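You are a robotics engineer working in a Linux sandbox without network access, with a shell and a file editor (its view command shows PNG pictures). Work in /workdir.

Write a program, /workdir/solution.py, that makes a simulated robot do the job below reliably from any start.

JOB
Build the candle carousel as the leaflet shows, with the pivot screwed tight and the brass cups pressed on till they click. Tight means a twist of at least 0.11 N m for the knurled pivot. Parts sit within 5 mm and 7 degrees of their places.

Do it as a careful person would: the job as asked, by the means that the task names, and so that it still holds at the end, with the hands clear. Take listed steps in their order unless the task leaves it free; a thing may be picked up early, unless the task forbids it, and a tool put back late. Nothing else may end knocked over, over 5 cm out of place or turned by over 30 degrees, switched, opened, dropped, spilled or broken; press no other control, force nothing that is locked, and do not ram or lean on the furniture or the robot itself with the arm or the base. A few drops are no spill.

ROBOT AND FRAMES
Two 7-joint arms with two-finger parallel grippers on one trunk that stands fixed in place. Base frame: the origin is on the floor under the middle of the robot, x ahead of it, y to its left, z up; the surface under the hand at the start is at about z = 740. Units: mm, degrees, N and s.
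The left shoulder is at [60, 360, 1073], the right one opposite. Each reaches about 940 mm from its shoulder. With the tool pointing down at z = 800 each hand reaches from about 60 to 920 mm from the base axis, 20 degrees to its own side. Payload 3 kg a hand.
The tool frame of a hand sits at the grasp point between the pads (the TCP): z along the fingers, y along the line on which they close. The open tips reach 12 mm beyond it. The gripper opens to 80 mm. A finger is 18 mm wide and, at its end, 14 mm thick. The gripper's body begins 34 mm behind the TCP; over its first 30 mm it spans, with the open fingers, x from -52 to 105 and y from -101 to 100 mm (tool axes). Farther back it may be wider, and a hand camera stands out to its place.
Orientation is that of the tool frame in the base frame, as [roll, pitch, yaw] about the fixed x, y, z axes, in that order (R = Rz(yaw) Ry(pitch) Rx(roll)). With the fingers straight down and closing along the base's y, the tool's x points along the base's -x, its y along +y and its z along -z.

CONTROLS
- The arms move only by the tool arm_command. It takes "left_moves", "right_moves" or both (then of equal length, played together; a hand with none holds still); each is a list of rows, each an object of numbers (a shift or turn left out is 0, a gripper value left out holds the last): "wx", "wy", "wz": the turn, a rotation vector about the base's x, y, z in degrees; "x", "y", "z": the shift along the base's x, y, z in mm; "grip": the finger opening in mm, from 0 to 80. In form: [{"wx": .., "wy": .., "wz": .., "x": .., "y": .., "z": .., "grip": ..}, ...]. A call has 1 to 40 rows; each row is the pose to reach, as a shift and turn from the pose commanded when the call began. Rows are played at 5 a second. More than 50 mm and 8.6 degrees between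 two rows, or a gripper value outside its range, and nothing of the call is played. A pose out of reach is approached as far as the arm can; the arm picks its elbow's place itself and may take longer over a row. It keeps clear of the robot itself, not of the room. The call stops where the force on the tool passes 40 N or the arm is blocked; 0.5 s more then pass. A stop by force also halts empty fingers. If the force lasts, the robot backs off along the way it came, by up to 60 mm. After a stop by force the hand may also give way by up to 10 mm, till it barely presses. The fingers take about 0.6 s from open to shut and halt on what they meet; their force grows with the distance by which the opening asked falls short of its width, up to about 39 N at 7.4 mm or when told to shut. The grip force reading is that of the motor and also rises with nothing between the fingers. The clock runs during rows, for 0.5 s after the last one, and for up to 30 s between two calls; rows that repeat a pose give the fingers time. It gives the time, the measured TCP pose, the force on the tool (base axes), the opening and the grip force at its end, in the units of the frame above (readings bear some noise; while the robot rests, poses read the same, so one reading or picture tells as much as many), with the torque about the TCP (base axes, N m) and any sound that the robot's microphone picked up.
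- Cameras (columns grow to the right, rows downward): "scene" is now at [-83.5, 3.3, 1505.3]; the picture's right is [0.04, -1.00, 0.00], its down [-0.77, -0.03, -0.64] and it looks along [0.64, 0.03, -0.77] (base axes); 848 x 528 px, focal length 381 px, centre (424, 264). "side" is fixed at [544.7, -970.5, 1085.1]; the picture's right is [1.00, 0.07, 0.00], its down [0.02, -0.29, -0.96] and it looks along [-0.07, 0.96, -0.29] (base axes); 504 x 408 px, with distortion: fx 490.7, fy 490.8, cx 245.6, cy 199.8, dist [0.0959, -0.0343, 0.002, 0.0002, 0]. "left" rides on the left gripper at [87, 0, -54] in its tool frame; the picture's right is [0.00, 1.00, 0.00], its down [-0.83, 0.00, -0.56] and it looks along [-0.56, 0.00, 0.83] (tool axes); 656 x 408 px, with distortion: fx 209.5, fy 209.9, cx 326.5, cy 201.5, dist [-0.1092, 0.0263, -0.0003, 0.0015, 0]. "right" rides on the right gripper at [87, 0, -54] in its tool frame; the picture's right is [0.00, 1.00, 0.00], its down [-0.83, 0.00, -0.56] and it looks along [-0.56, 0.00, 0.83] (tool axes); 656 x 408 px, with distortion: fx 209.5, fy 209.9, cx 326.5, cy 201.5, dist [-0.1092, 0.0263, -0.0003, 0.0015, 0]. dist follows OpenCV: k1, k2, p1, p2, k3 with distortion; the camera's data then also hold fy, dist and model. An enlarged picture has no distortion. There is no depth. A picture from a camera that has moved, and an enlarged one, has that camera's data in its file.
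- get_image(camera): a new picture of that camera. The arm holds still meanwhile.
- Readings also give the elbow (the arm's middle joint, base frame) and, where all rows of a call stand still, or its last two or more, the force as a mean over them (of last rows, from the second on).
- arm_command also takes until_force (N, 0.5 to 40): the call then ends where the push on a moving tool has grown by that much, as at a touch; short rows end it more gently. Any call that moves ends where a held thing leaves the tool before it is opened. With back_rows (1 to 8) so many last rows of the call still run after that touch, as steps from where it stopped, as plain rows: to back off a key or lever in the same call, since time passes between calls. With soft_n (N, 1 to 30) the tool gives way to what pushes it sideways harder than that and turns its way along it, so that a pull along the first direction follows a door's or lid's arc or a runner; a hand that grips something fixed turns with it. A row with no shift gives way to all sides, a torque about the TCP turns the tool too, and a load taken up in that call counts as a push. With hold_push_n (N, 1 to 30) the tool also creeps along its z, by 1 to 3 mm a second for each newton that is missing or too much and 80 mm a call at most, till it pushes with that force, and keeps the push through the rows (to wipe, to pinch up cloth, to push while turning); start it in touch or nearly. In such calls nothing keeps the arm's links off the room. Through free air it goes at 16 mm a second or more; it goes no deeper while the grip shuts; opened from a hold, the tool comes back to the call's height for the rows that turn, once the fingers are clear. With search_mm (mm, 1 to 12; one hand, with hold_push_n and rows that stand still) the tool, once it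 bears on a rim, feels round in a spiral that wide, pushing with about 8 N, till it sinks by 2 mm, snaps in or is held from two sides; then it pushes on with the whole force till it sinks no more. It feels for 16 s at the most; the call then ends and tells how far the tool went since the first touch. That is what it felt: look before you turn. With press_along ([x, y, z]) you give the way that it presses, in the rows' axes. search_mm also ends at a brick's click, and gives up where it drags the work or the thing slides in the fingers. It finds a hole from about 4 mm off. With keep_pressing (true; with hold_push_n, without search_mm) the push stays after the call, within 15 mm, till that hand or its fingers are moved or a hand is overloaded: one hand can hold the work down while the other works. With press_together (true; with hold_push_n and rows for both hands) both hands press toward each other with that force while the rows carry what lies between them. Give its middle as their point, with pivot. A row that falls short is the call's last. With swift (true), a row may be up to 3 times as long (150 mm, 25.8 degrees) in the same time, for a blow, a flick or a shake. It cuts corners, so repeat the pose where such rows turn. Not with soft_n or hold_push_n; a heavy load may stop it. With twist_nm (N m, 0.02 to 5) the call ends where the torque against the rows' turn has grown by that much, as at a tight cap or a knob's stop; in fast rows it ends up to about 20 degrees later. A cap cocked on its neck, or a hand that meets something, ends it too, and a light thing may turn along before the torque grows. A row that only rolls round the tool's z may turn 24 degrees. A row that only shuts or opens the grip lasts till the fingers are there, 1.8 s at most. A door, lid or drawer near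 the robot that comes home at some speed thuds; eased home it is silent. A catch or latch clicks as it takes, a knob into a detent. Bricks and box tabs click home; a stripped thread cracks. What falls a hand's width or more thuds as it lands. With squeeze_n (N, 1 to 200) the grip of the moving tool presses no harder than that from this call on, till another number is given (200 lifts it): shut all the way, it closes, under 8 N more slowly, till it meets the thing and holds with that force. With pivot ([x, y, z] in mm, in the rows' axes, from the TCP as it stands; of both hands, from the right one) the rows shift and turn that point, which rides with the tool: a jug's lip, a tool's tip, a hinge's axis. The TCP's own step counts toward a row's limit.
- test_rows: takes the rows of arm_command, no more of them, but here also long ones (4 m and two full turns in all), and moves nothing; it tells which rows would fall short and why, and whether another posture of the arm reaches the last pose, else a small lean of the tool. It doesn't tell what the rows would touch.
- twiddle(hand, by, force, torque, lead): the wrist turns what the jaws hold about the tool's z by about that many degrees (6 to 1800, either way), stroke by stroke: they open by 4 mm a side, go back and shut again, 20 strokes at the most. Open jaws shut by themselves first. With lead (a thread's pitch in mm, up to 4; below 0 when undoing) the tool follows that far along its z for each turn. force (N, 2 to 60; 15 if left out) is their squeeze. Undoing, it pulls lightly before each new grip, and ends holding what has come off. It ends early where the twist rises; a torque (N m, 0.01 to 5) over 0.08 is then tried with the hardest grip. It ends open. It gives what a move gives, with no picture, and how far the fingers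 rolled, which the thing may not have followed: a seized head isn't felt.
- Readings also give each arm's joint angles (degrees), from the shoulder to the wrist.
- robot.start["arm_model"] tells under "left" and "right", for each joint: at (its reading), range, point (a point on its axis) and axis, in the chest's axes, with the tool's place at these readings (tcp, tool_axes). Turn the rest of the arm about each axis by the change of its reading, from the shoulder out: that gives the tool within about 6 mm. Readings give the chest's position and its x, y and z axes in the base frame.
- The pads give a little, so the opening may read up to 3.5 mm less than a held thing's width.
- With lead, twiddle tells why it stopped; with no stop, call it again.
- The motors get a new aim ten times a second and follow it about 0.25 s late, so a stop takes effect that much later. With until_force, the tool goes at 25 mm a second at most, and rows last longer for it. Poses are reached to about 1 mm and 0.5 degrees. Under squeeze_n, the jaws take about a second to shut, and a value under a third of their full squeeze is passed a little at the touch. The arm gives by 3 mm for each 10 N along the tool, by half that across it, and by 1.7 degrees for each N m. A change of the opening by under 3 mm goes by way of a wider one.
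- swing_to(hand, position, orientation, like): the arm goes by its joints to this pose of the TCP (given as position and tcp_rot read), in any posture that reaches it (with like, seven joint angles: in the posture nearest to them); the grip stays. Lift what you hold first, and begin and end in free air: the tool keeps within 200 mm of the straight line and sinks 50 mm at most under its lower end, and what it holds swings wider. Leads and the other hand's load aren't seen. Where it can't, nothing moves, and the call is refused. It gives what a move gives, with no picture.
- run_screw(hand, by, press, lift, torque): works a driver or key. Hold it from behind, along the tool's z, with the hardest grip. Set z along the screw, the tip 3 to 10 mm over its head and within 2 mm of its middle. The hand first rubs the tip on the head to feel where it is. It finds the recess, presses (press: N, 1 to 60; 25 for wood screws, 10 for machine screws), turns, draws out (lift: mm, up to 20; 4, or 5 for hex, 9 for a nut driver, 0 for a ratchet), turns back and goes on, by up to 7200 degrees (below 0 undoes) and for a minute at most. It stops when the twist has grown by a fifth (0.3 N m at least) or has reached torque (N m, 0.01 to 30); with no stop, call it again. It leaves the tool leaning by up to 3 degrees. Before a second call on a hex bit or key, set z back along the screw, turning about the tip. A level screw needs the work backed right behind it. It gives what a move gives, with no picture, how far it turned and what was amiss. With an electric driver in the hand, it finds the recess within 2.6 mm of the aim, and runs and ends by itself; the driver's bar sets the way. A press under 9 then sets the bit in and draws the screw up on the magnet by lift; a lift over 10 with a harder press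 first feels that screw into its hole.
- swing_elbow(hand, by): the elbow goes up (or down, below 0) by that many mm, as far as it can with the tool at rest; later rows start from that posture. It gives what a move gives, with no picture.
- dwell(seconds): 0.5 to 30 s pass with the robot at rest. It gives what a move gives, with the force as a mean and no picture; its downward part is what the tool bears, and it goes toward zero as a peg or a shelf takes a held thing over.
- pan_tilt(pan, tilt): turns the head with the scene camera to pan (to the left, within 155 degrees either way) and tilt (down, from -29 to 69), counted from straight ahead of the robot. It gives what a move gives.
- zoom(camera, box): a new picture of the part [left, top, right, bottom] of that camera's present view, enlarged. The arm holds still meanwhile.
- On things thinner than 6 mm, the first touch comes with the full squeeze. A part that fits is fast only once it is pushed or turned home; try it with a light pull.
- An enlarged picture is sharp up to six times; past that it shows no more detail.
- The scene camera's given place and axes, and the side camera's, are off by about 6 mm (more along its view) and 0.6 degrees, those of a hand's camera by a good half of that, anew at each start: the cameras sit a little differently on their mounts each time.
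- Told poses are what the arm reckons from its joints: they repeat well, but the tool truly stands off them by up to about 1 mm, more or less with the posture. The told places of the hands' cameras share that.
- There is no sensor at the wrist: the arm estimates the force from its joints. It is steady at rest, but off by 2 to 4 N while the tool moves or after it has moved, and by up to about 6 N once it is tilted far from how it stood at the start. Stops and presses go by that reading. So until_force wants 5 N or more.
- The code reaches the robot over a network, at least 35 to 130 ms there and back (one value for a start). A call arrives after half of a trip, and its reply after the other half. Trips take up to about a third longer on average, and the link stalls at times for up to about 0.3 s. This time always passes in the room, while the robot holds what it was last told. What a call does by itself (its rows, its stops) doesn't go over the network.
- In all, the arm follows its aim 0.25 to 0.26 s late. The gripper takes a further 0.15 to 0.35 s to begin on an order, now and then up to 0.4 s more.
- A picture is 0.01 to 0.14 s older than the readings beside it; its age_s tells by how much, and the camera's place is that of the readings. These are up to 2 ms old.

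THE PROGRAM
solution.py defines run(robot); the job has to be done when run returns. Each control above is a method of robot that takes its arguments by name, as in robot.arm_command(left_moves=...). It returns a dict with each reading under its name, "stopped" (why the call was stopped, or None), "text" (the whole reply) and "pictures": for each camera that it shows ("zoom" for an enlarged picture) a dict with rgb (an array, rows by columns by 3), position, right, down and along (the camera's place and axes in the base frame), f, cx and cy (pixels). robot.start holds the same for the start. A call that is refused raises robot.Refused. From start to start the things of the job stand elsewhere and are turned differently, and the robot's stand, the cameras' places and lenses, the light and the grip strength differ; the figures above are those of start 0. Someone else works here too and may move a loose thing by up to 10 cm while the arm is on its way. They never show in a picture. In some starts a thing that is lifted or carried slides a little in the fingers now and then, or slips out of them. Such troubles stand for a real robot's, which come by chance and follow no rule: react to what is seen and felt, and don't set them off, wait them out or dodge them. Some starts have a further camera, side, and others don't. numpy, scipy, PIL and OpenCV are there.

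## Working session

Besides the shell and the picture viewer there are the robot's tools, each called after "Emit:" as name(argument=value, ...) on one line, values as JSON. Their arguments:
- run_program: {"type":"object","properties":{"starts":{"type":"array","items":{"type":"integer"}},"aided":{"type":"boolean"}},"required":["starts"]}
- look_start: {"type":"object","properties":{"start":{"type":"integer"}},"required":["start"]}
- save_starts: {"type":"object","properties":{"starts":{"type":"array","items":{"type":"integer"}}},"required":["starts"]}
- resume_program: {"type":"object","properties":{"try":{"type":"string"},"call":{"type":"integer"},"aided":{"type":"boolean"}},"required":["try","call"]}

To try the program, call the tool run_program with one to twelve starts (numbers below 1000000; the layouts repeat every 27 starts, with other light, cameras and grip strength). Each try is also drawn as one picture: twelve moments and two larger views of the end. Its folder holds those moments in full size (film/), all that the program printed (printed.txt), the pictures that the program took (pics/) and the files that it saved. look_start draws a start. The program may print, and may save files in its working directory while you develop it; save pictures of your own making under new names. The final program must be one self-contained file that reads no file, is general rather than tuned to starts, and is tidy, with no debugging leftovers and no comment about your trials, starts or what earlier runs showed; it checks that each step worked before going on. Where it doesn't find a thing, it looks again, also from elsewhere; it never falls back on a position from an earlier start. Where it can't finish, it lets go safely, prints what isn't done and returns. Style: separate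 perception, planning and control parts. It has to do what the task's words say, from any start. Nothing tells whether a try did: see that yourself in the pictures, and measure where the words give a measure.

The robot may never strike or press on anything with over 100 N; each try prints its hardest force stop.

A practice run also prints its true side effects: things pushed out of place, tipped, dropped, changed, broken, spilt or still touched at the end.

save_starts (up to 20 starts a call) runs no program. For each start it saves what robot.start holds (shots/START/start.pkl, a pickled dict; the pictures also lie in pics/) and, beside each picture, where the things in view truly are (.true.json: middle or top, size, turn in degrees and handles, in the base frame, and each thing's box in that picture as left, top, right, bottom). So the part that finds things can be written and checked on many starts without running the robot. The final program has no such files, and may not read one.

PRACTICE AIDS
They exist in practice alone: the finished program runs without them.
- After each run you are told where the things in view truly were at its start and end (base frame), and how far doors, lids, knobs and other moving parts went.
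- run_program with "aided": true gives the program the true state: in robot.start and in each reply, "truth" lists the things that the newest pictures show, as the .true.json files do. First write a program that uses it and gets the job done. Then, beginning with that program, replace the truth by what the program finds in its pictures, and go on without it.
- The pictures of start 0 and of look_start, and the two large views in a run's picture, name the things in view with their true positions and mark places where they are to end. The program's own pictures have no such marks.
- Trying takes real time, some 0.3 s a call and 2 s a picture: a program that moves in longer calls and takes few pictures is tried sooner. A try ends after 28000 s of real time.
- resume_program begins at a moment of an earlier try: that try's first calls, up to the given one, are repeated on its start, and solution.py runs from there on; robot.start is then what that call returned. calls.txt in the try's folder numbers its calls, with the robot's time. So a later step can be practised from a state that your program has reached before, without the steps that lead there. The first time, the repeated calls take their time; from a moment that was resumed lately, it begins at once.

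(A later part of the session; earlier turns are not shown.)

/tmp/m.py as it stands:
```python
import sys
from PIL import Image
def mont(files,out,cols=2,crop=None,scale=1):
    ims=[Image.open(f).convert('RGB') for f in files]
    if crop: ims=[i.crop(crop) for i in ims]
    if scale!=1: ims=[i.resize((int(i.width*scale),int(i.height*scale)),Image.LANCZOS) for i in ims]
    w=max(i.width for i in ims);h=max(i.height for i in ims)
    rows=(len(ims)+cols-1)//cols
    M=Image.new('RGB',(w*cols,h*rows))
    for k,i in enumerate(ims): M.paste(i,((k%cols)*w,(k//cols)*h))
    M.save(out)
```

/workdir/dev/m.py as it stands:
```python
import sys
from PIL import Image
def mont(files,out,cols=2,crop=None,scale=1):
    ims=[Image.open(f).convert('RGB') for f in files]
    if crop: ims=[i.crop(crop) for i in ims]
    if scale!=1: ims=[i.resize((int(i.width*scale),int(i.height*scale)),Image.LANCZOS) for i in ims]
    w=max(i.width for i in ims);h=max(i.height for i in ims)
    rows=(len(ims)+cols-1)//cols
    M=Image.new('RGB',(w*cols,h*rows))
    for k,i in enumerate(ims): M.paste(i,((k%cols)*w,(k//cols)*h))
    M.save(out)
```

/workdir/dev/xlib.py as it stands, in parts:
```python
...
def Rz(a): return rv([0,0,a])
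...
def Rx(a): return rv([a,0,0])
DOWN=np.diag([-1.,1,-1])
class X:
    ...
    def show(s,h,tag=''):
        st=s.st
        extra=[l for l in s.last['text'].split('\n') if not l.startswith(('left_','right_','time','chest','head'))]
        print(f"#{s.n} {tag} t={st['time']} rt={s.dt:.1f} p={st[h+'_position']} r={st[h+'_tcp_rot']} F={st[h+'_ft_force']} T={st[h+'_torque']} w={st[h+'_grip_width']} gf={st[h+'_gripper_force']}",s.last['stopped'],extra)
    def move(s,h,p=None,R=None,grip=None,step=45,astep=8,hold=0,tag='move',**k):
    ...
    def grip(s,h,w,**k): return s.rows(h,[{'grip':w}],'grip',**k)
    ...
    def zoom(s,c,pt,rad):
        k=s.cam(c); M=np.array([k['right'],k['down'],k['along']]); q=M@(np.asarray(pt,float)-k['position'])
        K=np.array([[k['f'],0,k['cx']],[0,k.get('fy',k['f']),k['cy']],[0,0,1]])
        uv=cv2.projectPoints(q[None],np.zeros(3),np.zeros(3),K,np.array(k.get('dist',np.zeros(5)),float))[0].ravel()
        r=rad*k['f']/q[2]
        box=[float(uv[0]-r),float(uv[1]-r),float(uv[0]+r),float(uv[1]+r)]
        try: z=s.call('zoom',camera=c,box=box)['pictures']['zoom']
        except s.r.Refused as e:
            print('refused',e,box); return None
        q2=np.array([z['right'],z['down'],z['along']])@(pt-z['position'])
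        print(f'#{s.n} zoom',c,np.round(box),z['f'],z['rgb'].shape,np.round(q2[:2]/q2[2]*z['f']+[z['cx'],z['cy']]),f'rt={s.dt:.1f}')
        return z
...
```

View /workdir/v/a.png

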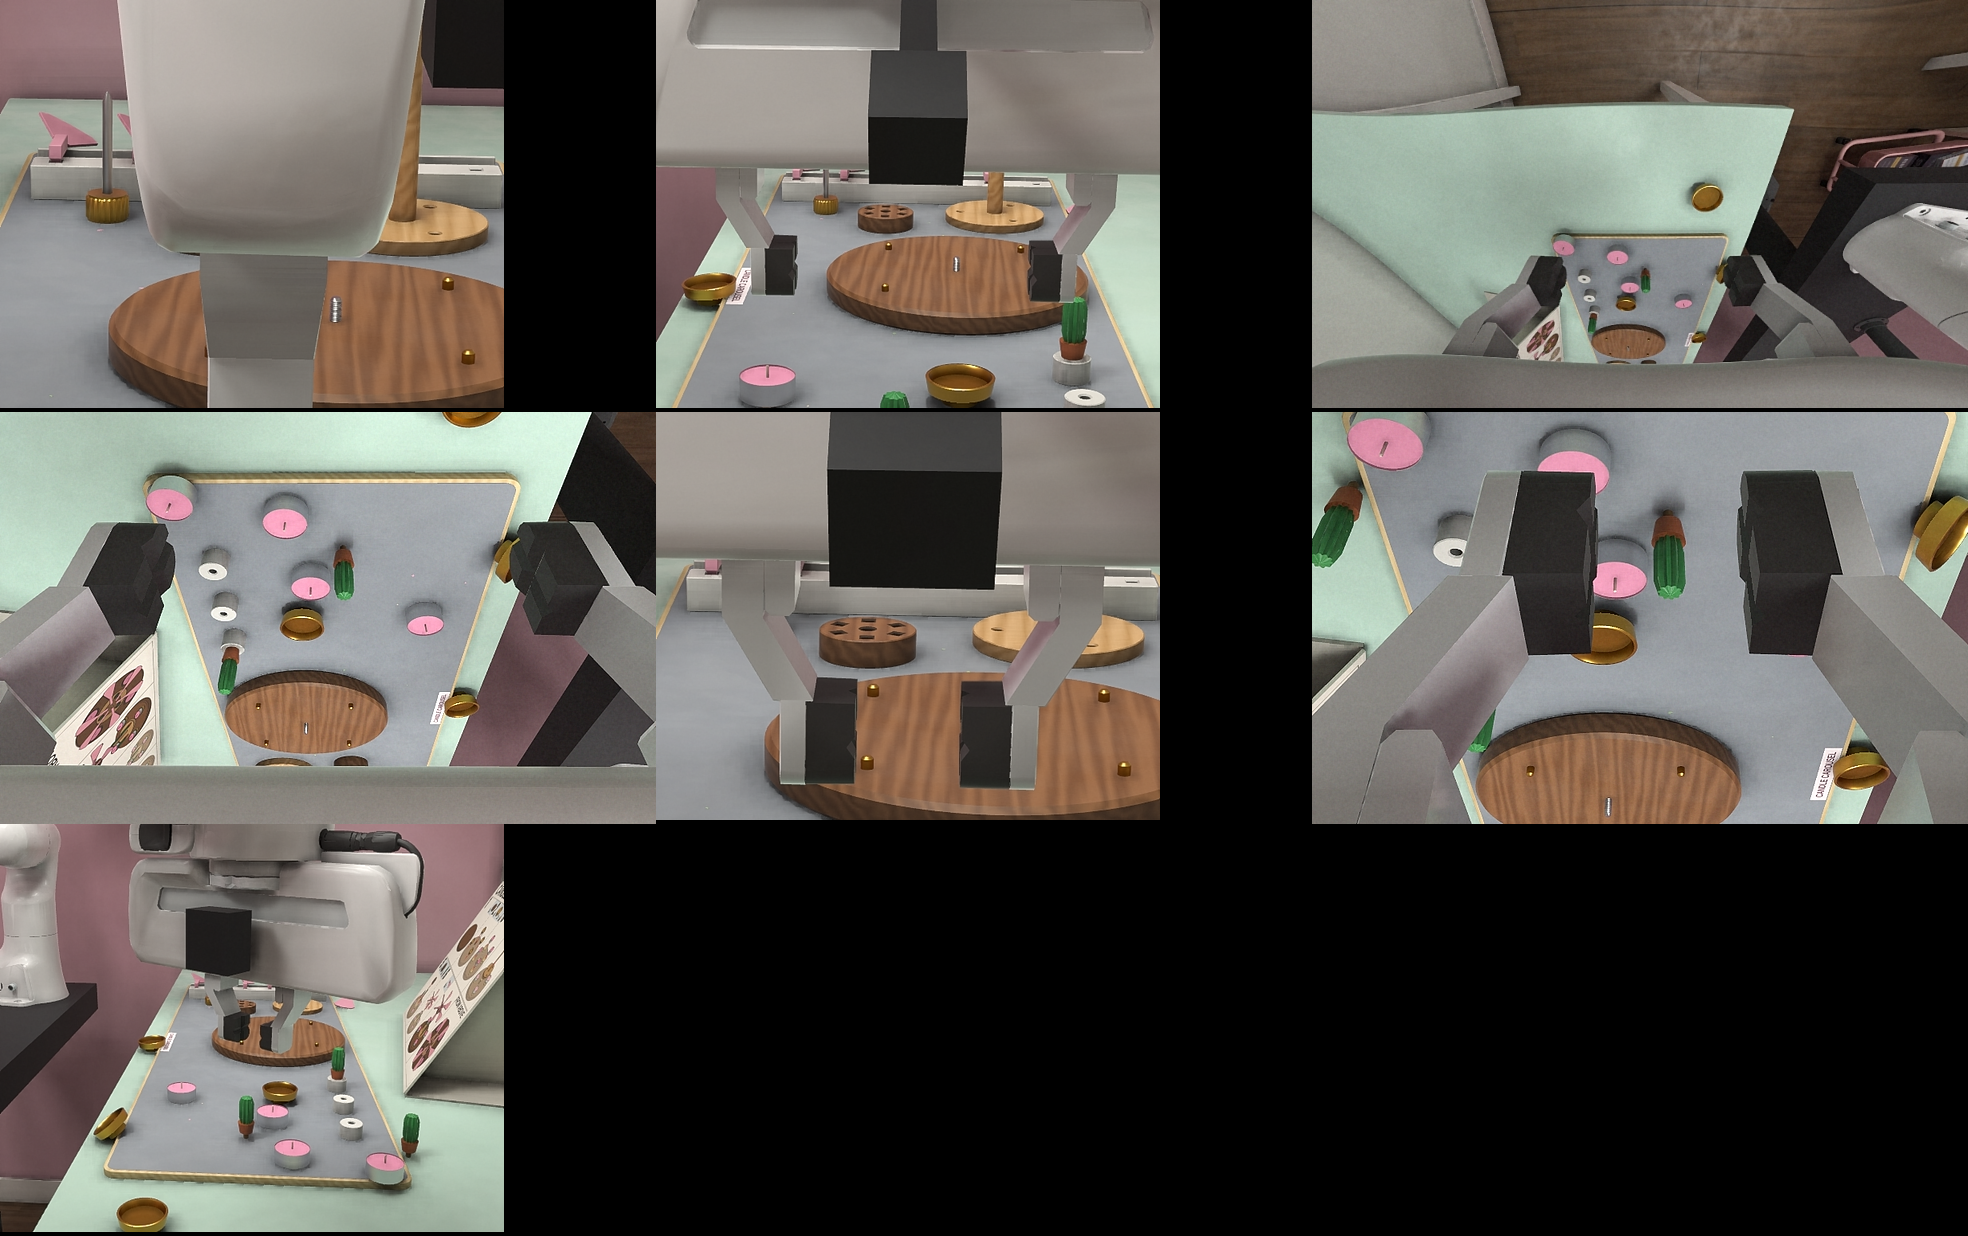

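View /workdir/runs/004_start0/film.png

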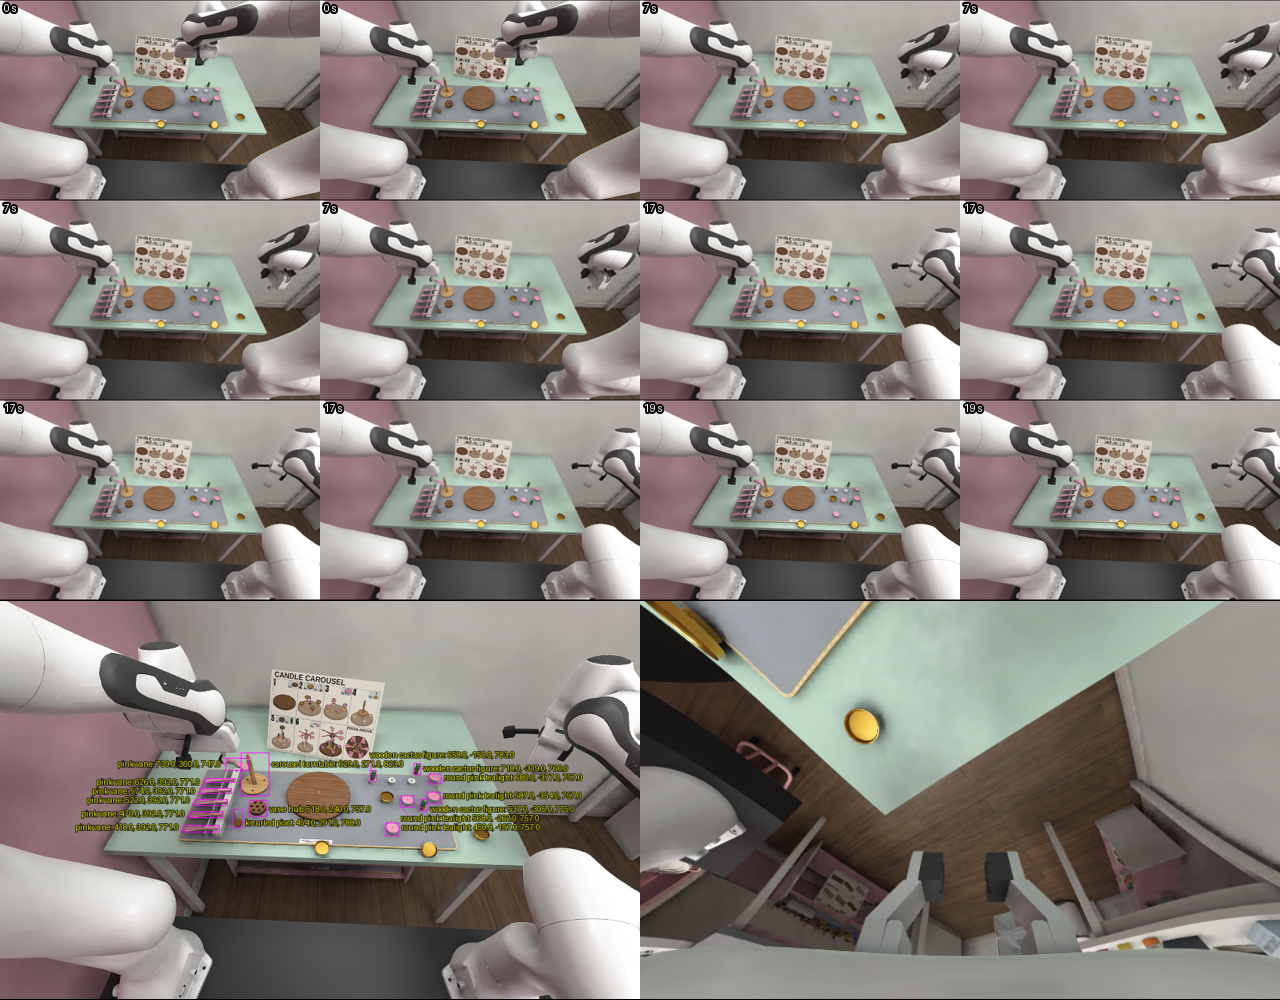

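```bash
cd /workdir && sed -i "s/box=\[float(uv\[0\]-r),float(uv\[1\]-r),float(uv\[0\]+r),float(uv\[1\]+r)\]/H,W=s.r.start['pictures'][c]['rgb'].shape[:2]; box=np.clip([uv[0]-r,uv[1]-r,uv[0]+r,uv[1]+r],0,[W,H,W,H]).tolist()/; s/('left_','right_','time','chest','head')/('left_','right_','time','chest','head','left joints','right joints')/" dev/xlib.py
cat > solution.py <<'E'
import sys; sys.path.insert(0,'/workdir/dev')
from xlib import *
def plane(p,u,v,z):
    d=p['along']+p['right']*(u-p['cx'])/p['f']+p['down']*(v-p['cy'])/p['f']
    return p['position']+d*(z-p['position'][2])/d[2]
def run(robot):
    x=X(robot)
    sc=robot.start['pictures']['scene']
    off=np.array([568,-262,757])-plane(sc,539.5,265.5,757)
    cup=plane(sc,513,260,758)+off
    print(cup)
    def show(h,p,R,w,drop,rad,y,turn=False):
        x.move(h,[p[0],p[1],960],R,grip=w)
        x.move(h,[p[0],p[1],p[2]+40],R)
        x.zoom(h,p,rad*1.2)
        x.move(h,p,R,step=15)
        x.grip(h,0)
        x.move(h,[p[0],p[1],1060],R,step=30)
        x.zoom(h,[p[0],p[1],1060-drop],rad*1.2)
        c=np.array([520,y,1085.])
        if rad>60: c[2]=1030
        x.move(h,c+[0,0,drop],R)
        x.zoom('side',c,rad)
        if turn:
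            x.move(h,c+[0,0,drop],Rz(90)@R)
            x.zoom('side',c,70)
            x.zoom('side',c,25)
            R=Rz(90)@R
        c[2]=1030
        R2=Rx(-75)@R
        x.move(h,c-R2[:,2]*drop,R2)
        x.zoom('side',c,70 if turn else rad)
        if turn: 
            x.zoom('side',c,25); R=Rz(-90)@R
        x.move(h,c+[0,0,70],R)
        x.move(h,[p[0],p[1],1060],R)
        x.move(h,[p[0],p[1],p[2]+20],R)
        x.move(h,p,R,step=8)
        x.grip(h,w)
        x.move(h,[p[0],p[1],980],R)
    show('right',[cup[0],cup[1],764],DOWN,75,8,30,-650)
    show('right',[450,-197,764],DOWN,70,8,30,-650)
    show('right',[537,-305,800],DOWN,50,25,35,-650)
    x.move('right',[250,-750,1000],DOWN)
    show('left',[454,291,820],DOWN,30,36,45,-250)
    show('left',[518,240,768],DOWN,80,10,35,-250)
    show('left',[629,271,872],DOWN,50,55,85,-250)
    show('left',[418,360,780],Rz(-90)@DOWN,25,10,35,-250,True)
E
```

```text
(no output)
```

Emit:
run_program(starts=[0], aided=true)

```text
start 0: the program crashed; ended at 100 s after 67 calls; force stops 0; side effects: carousel pivot is still touched; picture: runs/005_start0/film.png
truly, at the start (base frame, mm): carousel turntable middle [629.0, 271.0, 823.0], turned 89.0 degrees; wooden cactus figure middle [718.0, -319.0, 766.0], turned 122.0 degrees; wooden cactus figure middle [537.0, -305.0, 775.0], turned -7.0 degrees; wooden cactus figure middle [658.0, -150.0, 783.0], turned 128.0 degrees; round pink tealight middle [450.0, -197.0, 757.0], turned -55.0 degrees; round pink tealight middle [680.0, -377.0, 757.0], turned 76.0 degrees; round pink tealight middle [568.0, -262.0, 757.0], turned -89.0 degrees; round pink tealight middle [587.0, -354.0, 757.0], turned -26.0 degrees; vane hub middle [518.0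, 240.0, 757.0], turned -90.0 degrees; pink vane middle [418.0, 392.0, 771.0], turned 90.0 degrees; pink vane middle [470.0, 392.0, 771.0], turned 90.0 degrees; pink vane middle [522.0, 392.0, 771.0], turned 90.0 degrees; pink vane middle [574.0, 392.0, 771.0], turned 90.0 degrees; pink vane middle [626.0, 392.0, 771.0], turned 90.0 degrees; pink vane middle [739.0, 360.0, 747.0], turned -109.0 degrees; knurled pivot middle [454.0, 291.0, 788.0], turned 131.0 degrees
truly, at the end (base frame, mm): carousel turntable middle [629.0, 271.0, 823.0], turned 89.0 degrees; wooden cactus figure middle [718.0, -319.0, 766.0], turned 122.0 degrees; wooden cactus figure middle [536.0, -304.0, 775.0], turned -10.0 degrees; wooden cactus figure middle [658.0, -150.0, 783.0], turned 128.0 degrees; round pink tealight middle [450.0, -198.0, 757.0], turned -59.0 degrees; round pink tealight middle [680.0, -377.0, 757.0], turned 76.0 degrees; round pink tealight middle [566.0, -265.0, 757.0], turned -89.0 degrees; round pink tealight middle [587.0, -354.0, 757.0], turned -26.0 degrees; vane hub middle [518.0, 240.0, 757.0], turned -90.0 degrees; pink vane middle [418.0, 392.0, 771.0], turned 90.0 degrees; pink vane middle [470.0, 392.0, 771.0], turned 90.0 degrees; pink vane middle [522.0, 392.0, 771.0], turned 90.0 degrees; pink vane middle [574.0, 392.0, 771.0], turned 90.0 degrees; pink vane middle [626.0, 392.0, 771.0], turned 90.0 degrees; pink vane middle [739.0, 360.0, 747.0], turned -109.0 degrees; knurled pivot middle [520.0, -239.0, 1066.0], turned 132.0 degrees
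[0.5, -1.5, -1.9] T=[0.17, 0.01, -0.04] w=5.3 gf=39.2 None []
#59 zoom left [235. 147. 419. 331.] 445.3 (412, 656, 3) [328. 197.] rt=0.6
#60 move[520.0, -250.0, 1121.0] t=95.8 rt=3.2 p=[519.5, -248.0, 1121.6] r=[-179.8, 0.5, -179.7] F=[0.9, -1.9, -0.8] T=[0.22, 0.05, 0.08] w=5.3 gf=38.9 None []
#61 zoom side [231.  20. 295.  84.] 3192.6 (408, 504, 3) [252. 203.] rt=0.6
#62 move[520.0, -215.2, 1039.3] t=96.9 rt=0.8 p=[521.2, -248.5, 1116.9] r=[-175.9, -0.1, 179.9] F=[0.6, 0.3, -2.8] T=[0.0, 0.04, 0.07] w=5.3 gf=39.0 None ['left hand out of reach, approached as far as the arm can: row 1 (row 1: joint 4 at its end (1 is at the shoulder); short by 5.0 mm and 3.0 degrees)']
#63 zoom side [231.  61. 294. 124.] 3238.4 (408, 504, 3) [252. 203.] rt=0.4
#64 move[520.0, -250.0, 1100.0] t=97.9 rt=0.5 p=[519.9, -250.5, 1101.2] r=[-179.9, 0.2, -179.7] F=[-0.6, -0.9, -1.3] T=[0.13, -0.16, -0.05] w=5.3 gf=38.8 None []
#65 move[454.0, 291.0, 1060.0] t=99.0 rt=0.9 p=[519.1, -240.5, 1100.3] r=[-179.8, 0.1, -179.7] F=[0.7, -1.2, -0.6] T=[0.24, -0.03, -0.06] w=5.3 gf=39.4 None ['left hand out of reach, approached as far as the arm can: row 1 (row 1: joint 4 at its end (1 is at the shoulder); short by 32.0 mm and 0.0 degrees)']
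#66 move[454.0, 291.0, 840.0] t=99.8 rt=0.6 p=[520.2, -239.3, 1099.0] r=[179.6, 0.1, -179.7] F=[1.0, -0.4, -1.6] T=[0.13, 0.03, 0.02] w=5.3 gf=38.7 None ['left hand out of reach, approached as far as the arm can: row 1 (row 1: joint 4 at its end (1 is at the shoulder); short by 41.0 mm and 0.0 degrees)']
Traceback (most recent call last):
  File "solution.py", line 45, in run
    show('left',[454,291,820],DOWN,30,36,45,-250)
    ~~~~^^^^^^^^^^^^^^^^^^^^^^^^^^^^^^^^^^^^^^^^^
  File "solution.py", line 38, in show
    x.move(h,p,R,step=8)
    ~~~~~~^^^^^^^^^^^^^^
  File "/workdir/dev/xlib.py", line 31, in move
    r=s.call('arm_command',**{h+'_moves':rows},**k)
  File "/workdir/dev/xlib.py", line 12, in call
    t=time.time(); r=getattr(s.r,name)(**k); s.n+=1
                     ~~~~~~~~~~~~~~~~~^^^^^
Refused: the rows must be a list of 1 to 40 entries
```

```bash
cd /workdir && grep -E "grip|zoom" runs/005_start0/printed.txt | cut -c1-200; cd dev; python3 -c "
from m import *
import glob
mont([f for f in sorted(glob.glob('../runs/005_start0/pics/*.png')) if '000_' not in f],'../v/a.png',4,scale=.8)"
cd ..; python3 - <<'E'
s=open('solution.py').read()
s=s.replace("    show('right'","    #show('right'").replace(',-250)',',-150)').replace('-250,True','-150,True').replace('[520,y','[450,y')
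open('solution.py','w').write(s)
E
```

```text
#3 zoom right [267. 175. 386. 294.] 707.0 (412, 656, 3) [327. 213.] rt=0.6
#5 grip t=5.9 rt=2.7 p=[584.5, -195.6, 768.4] r=[-179.8, 0.1, 180.0] F=[1.2, 2.5, 12.2] T=[-0.19, 0.04, 0.12] w=45.1 gf=39.1 None []
#7 zoom right [251. 211. 406. 366.] 511.7 (412, 656, 3) [326. 201.] rt=0.6
#9 zoom side [193.   4. 289. 100.] 2139.4 (408, 504, 3) [252. 203.] rt=0.7
#11 zoom side [196.  94. 287. 185.] 2209.9 (408, 504, 3) [252. 203.] rt=0.5
#16 grip t=26.8 rt=2.4 p=[583.2, -195.7, 768.6] r=[179.7, -0.1, -180.0] F=[0.4, -0.1, 0.0] T=[-0.02, -0.06, 0.1] w=75.1 gf=0.0 None []
#20 zoom right [267. 172. 385. 290.] 712.4 (412, 656, 3) [330. 214.] rt=0.5
#22 grip t=34.1 rt=1.0 p=[450.1, -197.2, 762.6] r=[-179.8, -0.3, -179.8] F=[0.3, 0.8, 0.4] T=[-0.13, -0.01, -0.08] w=36.7 gf=39.1 None []
#24 zoom right [253. 203. 403. 353.] 536.5 (412, 656, 3) [329. 200.] rt=0.6
#26 zoom side [193.   4. 289. 100.] 2139.4 (408, 504, 3) [252. 203.] rt=0.6
#28 zoom side [196.  94. 287. 185.] 2209.9 (408, 504, 3) [252. 203.] rt=0.5
#33 grip t=54.0 rt=0.7 p=[450.5, -197.5, 763.3] r=[-179.8, -0.4, -179.9] F=[0.5, -1.1, -0.5] T=[0.06, 0.0, 0.0] w=69.8 gf=0.1 None []
#37 zoom right [256. 164. 395. 303.] 602.1 (412, 656, 3) [329. 209.] rt=0.5
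#39 grip t=61.1 rt=1.0 p=[537.1, -304.8, 799.7] r=[-180.0, 0.1, -179.8] F=[0.8, 2.3, -0.1] T=[-0.3, -0.01, 0.04] w=14.4 gf=39.0 None []
#41 zoom right [250. 175. 403. 329.] 535.3 (412, 656, 3) [328. 207.] rt=0.8
#43 zoom side [185.   0. 297. 108.] 1898.9 (408, 504, 3) [252. 195.] rt=0.5
#45 zoom side [188.  87. 294. 193.] 1896.1 (408, 504, 3) [252. 204.] rt=0.7
#50 grip t=79.4 rt=1.3 p=[537.7, -304.3, 798.8] r=[179.8, -0.2, -180.0] F=[1.1, 0.0, -0.5] T=[0.03, 0.18, 0.1] w=49.7 gf=0.0 None []
#55 zoom left [238. 144. 416. 322.] 460.3 (412, 656, 3) [328. 197.] rt=0.6
#57 grip t=89.3 rt=1.2 p=[454.1, 291.1, 820.5] r=[179.9, -0.2, -179.8] F=[0.3, -1.2, -0.9] T=[0.15, 0.0, 0.09] w=5.3 gf=38.7 None []
#59 zoom left [235. 147. 419. 331.] 445.3 (412, 656, 3) [328. 197.] rt=0.6
#61 zoom side [231.  20. 295.  84.] 3192.6 (408, 504, 3) [252. 203.] rt=0.6
#63 zoom side [231.  61. 294. 124.] 3238.4 (408, 504, 3) [252. 203.] rt=0.4
```

View /workdir/v/a.png

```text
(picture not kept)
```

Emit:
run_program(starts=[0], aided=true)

```text
start 0: the program ran to its end; ended at 117 s after 73 calls; force stops 1, the hardest at 40 N; side effects: none; picture: runs/006_start0/film.png
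truly, at the start (base frame, mm): carousel turntable middle [629.0, 271.0, 823.0], turned 89.0 degrees; wooden cactus figure middle [718.0, -319.0, 766.0], turned 122.0 degrees; wooden cactus figure middle [537.0, -305.0, 775.0], turned -7.0 degrees; wooden cactus figure middle [658.0, -150.0, 783.0], turned 128.0 degrees; round pink tealight middle [450.0, -197.0, 757.0], turned -55.0 degrees; round pink tealight middle [680.0, -377.0, 757.0], turned 76.0 degrees; round pink tealight middle [568.0, -262.0, 757.0], turned -89.0 degrees; round pink tealight middle [587.0, -354.0, 757.0], turned -26.0 degrees; vane hub middle [518.0, 240.0, 757.0], turned -90.0 degrees; pink vane middle [418.0, 392.0, 771.0], turned 90.0 degrees; pink vane middle [470.0, 392.0, 771.0], turned 90.0 degrees; pink vane middle [522.0, 392.0, 771.0], turned 90.0 degrees; pink vane middle [574.0, 392.0, 771.0], turned 90.0 degrees; pink vane middle [626.0, 392.0, 771.0], turned 90.0 degrees; pink vane middle [739.0, 360.0, 747.0], turned -109.0 degrees; knurled pivot middle [454.0, 291.0, 788.0], turned 131.0 degrees
truly, at the end (base frame, mm): carousel turntable middle [628.0, 271.0, 823.0], turned 88.0 degrees; wooden cactus figure middle [718.0, -319.0, 766.0], turned 122.0 degrees; wooden cactus figure middle [537.0, -305.0, 775.0], turned -7.0 degrees; wooden cactus figure middle [658.0, -150.0, 783.0], turned 128.0 degrees; round pink tealight middle [450.0, -197.0, 757.0], turned -55.0 degrees; round pink tealight middle [680.0, -377.0, 757.0], turned 76.0 degrees; round pink tealight middle [568.0, -262.0, 757.0], turned -89.0 degrees; round pink tealight middle [587.0, -354.0, 757.0], turned -26.0 degrees; vane hub middle [517.0, 240.0, 757.0], turned -90.0 degrees; pink vane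 middle [417.0, 391.0, 769.0], turned 88.0 degrees; pink vane middle [470.0, 392.0, 771.0], turned 90.0 degrees; pink vane middle [522.0, 392.0, 771.0], turned 90.0 degrees; pink vane middle [574.0, 392.0, 771.0], turned 90.0 degrees; pink vane middle [626.0, 392.0, 771.0], turned 90.0 degrees; pink vane middle [739.0, 360.0, 747.0], turned -108.0 degrees; knurled pivot middle [453.0, 291.0, 788.0], turned 132.0 degrees
=[-180.0, -0.1, 89.8] F=[0.5, -0.6, 0.7] T=[0.15, -0.02, 0.19] w=7.2 gf=39.1 None ['stops so far: 1, the hardest at 40 N']
#58 move[418.0, 360.0, 1060.0] t=93.5 rt=3.7 p=[418.4, 359.1, 1059.5] r=[-180.0, -0.1, 89.7] F=[-0.4, -0.5, 1.2] T=[0.15, -0.03, 0.1] w=7.2 gf=39.0 None ['stops so far: 1, the hardest at 40 N']
#59 zoom left [239. 187. 413. 362.] 458.6 (412, 656, 3) [324. 196.] rt=1.1
#60 move[450.0, -150.0, 1095.0] t=96.7 rt=2.2 p=[450.3, -150.0, 1095.3] r=[180.0, 0.1, 90.4] F=[0.4, -2.0, -2.6] T=[0.19, -0.01, 0.01] w=7.2 gf=38.9 None ['stops so far: 1, the hardest at 40 N']
#61 zoom side [200.  30. 243.  74.] 4704.3 (408, 504, 3) [253. 203.] rt=0.5
#62 move[450.0, -150.0, 1095.0] t=99.8 rt=2.3 p=[450.4, -149.6, 1094.5] r=[-179.7, 0.1, 179.8] F=[0.4, -0.5, -1.3] T=[0.09, 0.09, 0.05] w=7.2 gf=38.8 None ['stops so far: 1, the hardest at 40 N']
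#63 zoom side [178.   8. 265.  95.] 2347.7 (408, 504, 3) [252. 202.] rt=0.7
#64 zoom side [206.  36. 237.  67.] 6588.4 (408, 504, 3) [252. 203.] rt=0.4
#65 move[450.0, -140.3, 1032.6] t=102.6 rt=1.9 p=[449.4, -140.4, 1032.9] r=[-105.1, 0.0, 179.9] F=[-0.1, -0.1, -0.4] T=[0.03, -0.06, -0.01] w=7.2 gf=39.0 None ['stops so far: 1, the hardest at 40 N']
#66 zoom side [179.  45. 265. 130.] 2379.2 (408, 504, 3) [252. 203.] rt=0.5
#67 zoom side [207.  72. 237. 103.] 6659.1 (408, 504, 3) [252. 203.] rt=0.5
#68 move[450.0, -150.0, 1100.0] t=106.4 rt=2.8 p=[450.8, -149.5, 1100.1] r=[179.9, 0.1, 90.2] F=[0.5, 0.2, -0.2] T=[0.04, -0.03, 0.04] w=7.2 gf=39.0 None ['stops so far: 1, the hardest at 40 N']
#69 move[418.0, 360.0, 1060.0] t=109.5 rt=2.6 p=[417.5, 360.4, 1059.4] r=[179.9, 0.0, 90.1] F=[2.0, -1.5, -0.2] T=[0.21, 0.19, 0.0] w=7.2 gf=38.8 None ['stops so far: 1, the hardest at 40 N']
#70 move[418.0, 360.0, 800.0] t=111.2 rt=1.5 p=[417.7, 359.3, 801.2] r=[-179.9, 0.0, 89.9] F=[-0.8, -0.6, -2.9] T=[0.07, -0.14, 0.0] w=7.2 gf=39.0 None ['stops so far: 1, the hardest at 40 N']
#71 move[418.0, 360.0, 780.0] t=112.5 rt=1.8 p=[419.2, 361.8, 790.8] r=[179.6, 0.0, 90.0] F=[-6.8, 5.6, 33.2] T=[-0.12, 0.0, -0.02] w=7.2 gf=39.3 None ['stops so far: 1, the hardest at 40 N']
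#72 grip t=115.1 rt=3.9 p=[419.4, 361.7, 791.2] r=[179.6, 0.0, 90.1] F=[-0.6, -3.0, 0.2] T=[0.35, -0.1, 0.03] w=25.2 gf=0.0 None ['stops so far: 1, the hardest at 40 N']
#73 move[418.0, 360.0, 980.0] t=116.7 rt=0.8 p=[417.0, 359.0, 968.2] r=[-179.7, 0.0, 89.6] F=[-1.1, -0.1, -0.7] T=[-0.03, -0.2, -0.01] w=25.2 gf=0.0 None ['stops so far: 1, the hardest at 40 N']
```

```bash
cd /workdir; grep -E "grip" runs/006_start0/printed.txt | cut -c1-170; cd dev; python3 -c "
from m import *
import glob
fs=[f for f in sorted(glob.glob('../runs/006_start0/pics/*.png')) if '000_' not in f]
print([f[-12:-9] for f in fs])
mont(fs[3:],'../v/a.png',4,scale=.75)"
```

```text
#6 grip t=9.4 rt=1.4 p=[453.6, 290.8, 820.0] r=[-179.9, 0.0, 180.0] F=[-1.1, -1.5, -0.8] T=[0.01, -0.18, -0.03] w=5.3 gf=39.3 None []
#17 grip t=28.4 rt=1.3 p=[454.0, 291.1, 820.8] r=[179.9, 0.1, 179.6] F=[1.1, -1.1, -0.4] T=[0.13, 0.12, -0.04] w=30.2 gf=0.0 None []
#23 grip t=35.8 rt=1.0 p=[517.7, 240.1, 766.8] r=[-179.9, -0.1, 179.9] F=[-0.1, 0.5, -1.0] T=[-0.07, 0.02, 0.04] w=54.7 gf=39.1 None []
#34 grip t=53.2 rt=0.9 p=[517.6, 239.8, 767.6] r=[179.9, 0.1, 179.8] F=[1.8, -1.0, -1.7] T=[0.18, 0.26, 0.05] w=79.7 gf=0.1 None []
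#40 grip t=62.1 rt=1.1 p=[629.4, 271.6, 872.0] r=[179.8, 0.0, -179.7] F=[0.5, 0.8, 0.5] T=[0.1, -0.01, -0.02] w=20.6 gf=39.3 None []
#51 grip t=80.7 rt=0.7 p=[629.0, 270.1, 872.3] r=[179.9, 0.2, 179.9] F=[1.4, -3.4, -0.4] T=[0.39, 0.1, 0.05] w=50.4 gf=0.0 None []
#57 grip t=90.1 rt=1.8 p=[418.0, 360.3, 783.3] r=[-180.0, -0.1, 89.8] F=[0.5, -0.6, 0.7] T=[0.15, -0.02, 0.19] w=7.2 gf=39.1 None ['stops so far: 1, the hardest at 40 N']
#72 grip t=115.1 rt=3.9 p=[419.4, 361.7, 791.2] r=[179.6, 0.0, 90.1] F=[-0.6, -3.0, 0.2] T=[0.35, -0.1, 0.03] w=25.2 gf=0.0 None ['stops so far: 1, the hardest at 40 N']
['005', '010', '012', '015', '026', '031', '034', '036', '048', '053', '055', '058', '070', '075', '077', '080', '081', '083', '084']
```

View /workdir/v/a.png

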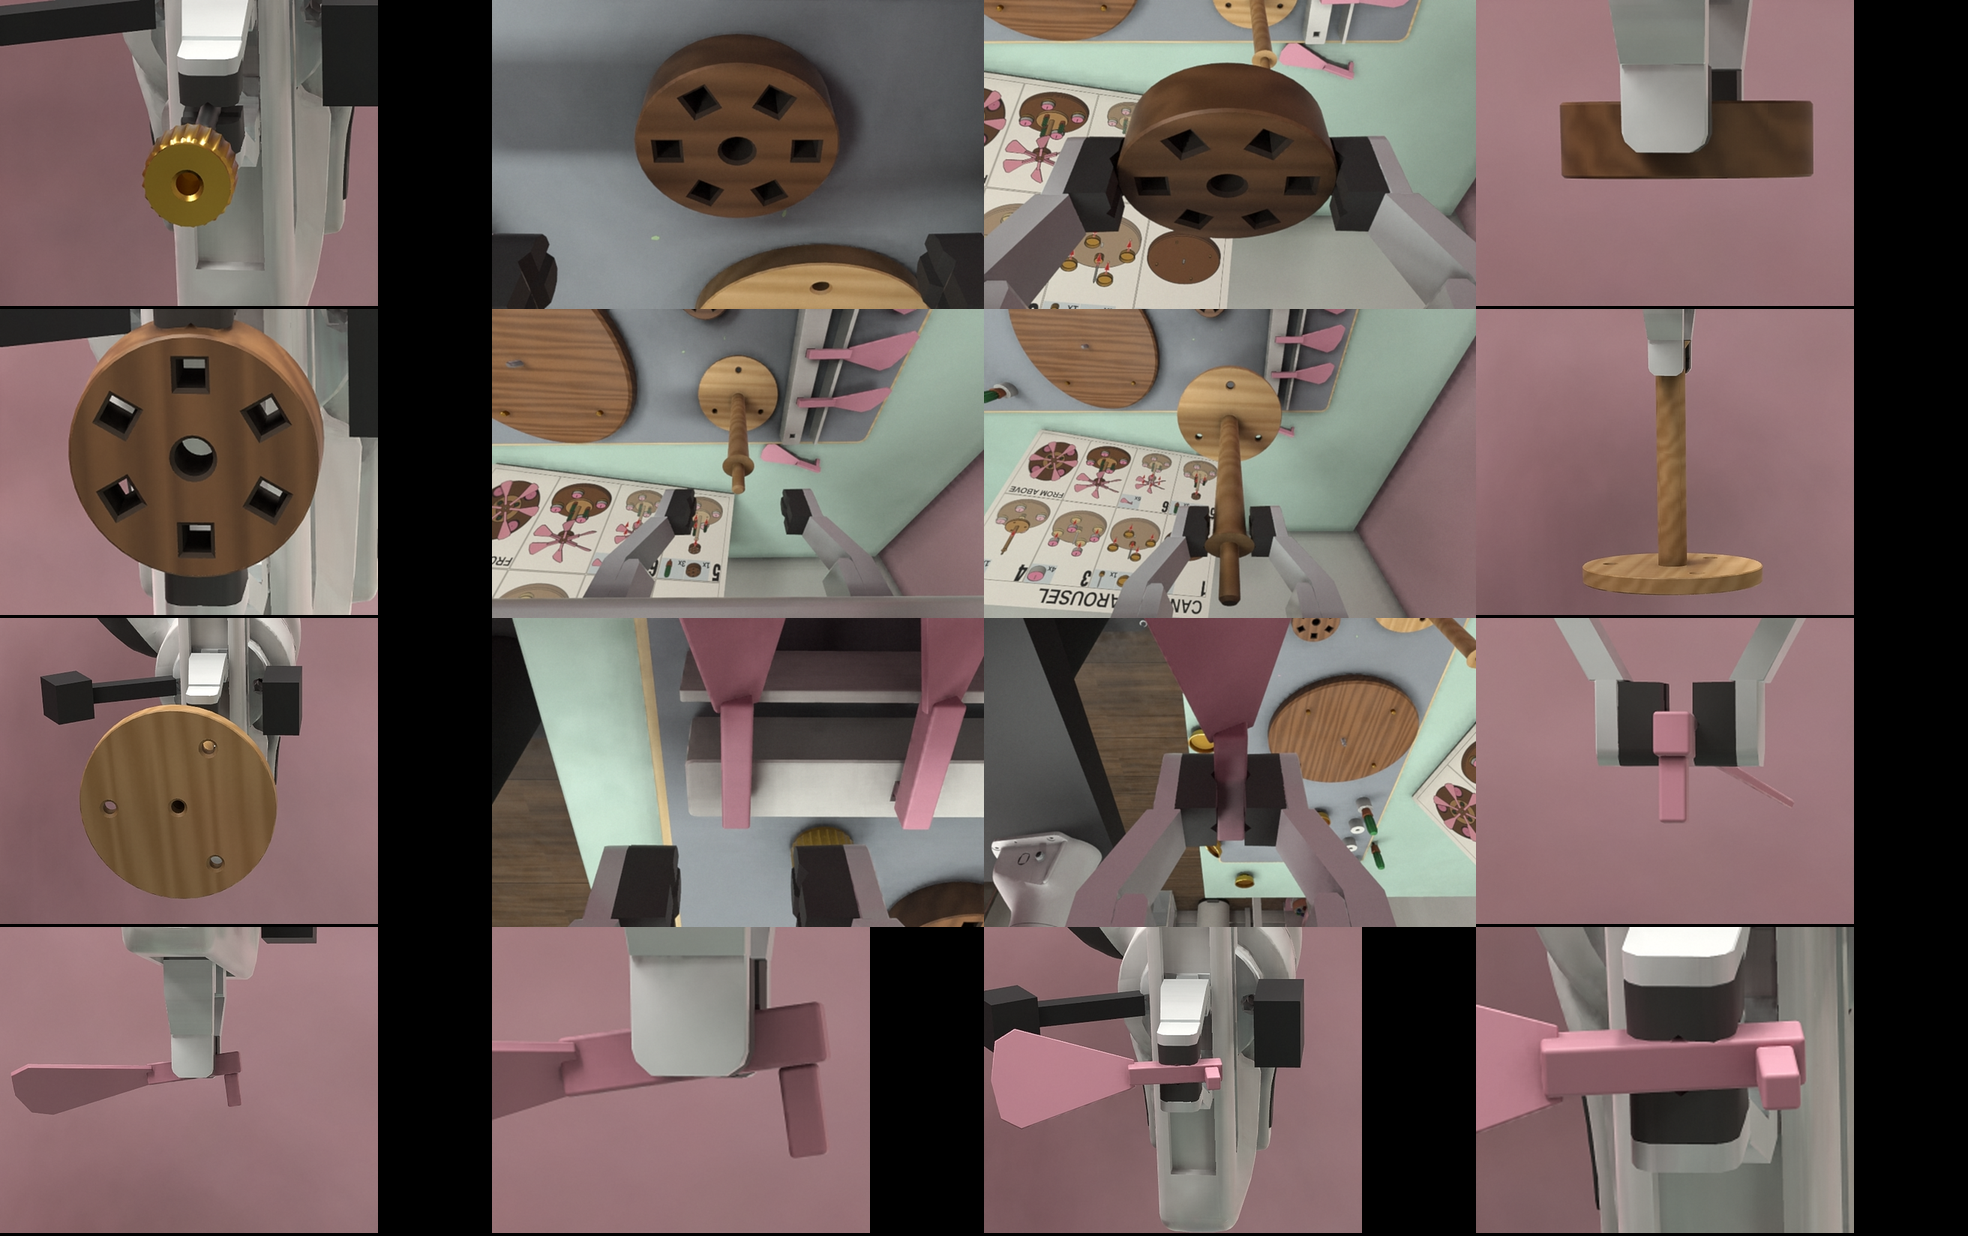

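```bash
cd /workdir/dev && cat > rect.py <<'E'
import numpy as np, json, cv2, glob
from PIL import Image
def load(f):
    j=json.load(open(f[:-4]+'.json')); j={k:(np.array(v) if isinstance(v,list) else v) for k,v in j.items()}
    j['rgb']=np.array(Image.open(f).convert('RGB')); return j
def proj(p,X):
    q=(X-p['position'])@np.array([p['right'],p['down'],p['along']]).T
    return q[...,:2]/q[...,2:]*p['f']+[p['cx'],p['cy']]
def rect(p,c,ex,ey,w,h,s,g=5):
    u,v=np.meshgrid((np.arange(2*w*s)/s-w),(h-np.arange(2*h*s)/s))
    X=np.array(c)+u[...,None]*ex+v[...,None]*ey
    uv=proj(p,X).astype(np.float32)
    im=cv2.remap(p['rgb'],uv[...,0],uv[...,1],cv2.INTER_CUBIC)
    o=im.copy()
    for k in range(-400,401,g):
        cv2.line(o,(int((k+w)*s),0),(int((k+w)*s),9999),(0,255,255),1); cv2.line(o,(0,int((h-k)*s)),(9999,int((h-k)*s)),(0,255,255),1)
    im=cv2.addWeighted(im,.75,o,.25,0)
    for k in range(-400,401,2*g):
        cv2.putText(im,str(k),(int((k+w)*s)+1,11),0,.4,(255,255,0)); cv2.putText(im,str(k),(0,int((h-k)*s)-1),0,.4,(255,255,0))
    return im
def grid(ims,out,cols):
    w=max(i.shape[1] for i in ims);h=max(i.shape[0] for i in ims)
    M=np.zeros((h*((len(ims)+cols-1)//cols),w*cols,3),np.uint8)
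    for k,i in enumerate(ims): M[k//cols*h:k//cols*h+i.shape[0],k%cols*w:k%cols*w+i.shape[1]]=i
    Image.fromarray(M).save(out)
E
python3 - <<'E'
from rect import *
a=[f for f in sorted(glob.glob('../runs/005_start0/pics/*.png')) if '000_' not in f]
L=lambda n:load(f'../runs/006_start0/pics/{n:03d}_zoom.png')
ex=np.array([1.,0,0]);ez=np.array([0,0,1.]); e2=np.array([0,-np.cos(np.radians(75)),np.sin(np.radians(75))]); n2=np.array([0,-np.sin(np.radians(75)),-np.cos(np.radians(75))])
ims=[rect(load(a[2]),[520,-658,1085],ex,ez,30,22,10),rect(load(a[3]),np.array([520,-658,1030])+8*n2,ex,e2,30,22,10),rect(load(a[10]),[520,-658,1078],ex,ez,30,22,10),
rect(L(12),[450,-158,1060],ex,ez,30,22,10),rect(L(36),np.array([450,-158,1038])+8*n2,ex,e2,30,22,10),rect(L(77),[450,-180,1085],ex,ez,30,22,10),
rect(L(80),[420,-158,1085],ex,ez,60,44,5),rect(L(83),[420,-152,1030],ex,e2,60,44,5),rect(L(81),[452,-162,1085],ex,ez,30,22,10),
rect(L(58),np.array([450,-158,1030])+68*n2,ex,e2,60,44,5),rect(L(84),[452,-152,1030],ex,e2,30,22,10),rect(L(55),[450,-158,990],ex,ez,60,44,5)]
grid(ims,'../v/a.png',3)
E
```

```text
(no output)
```

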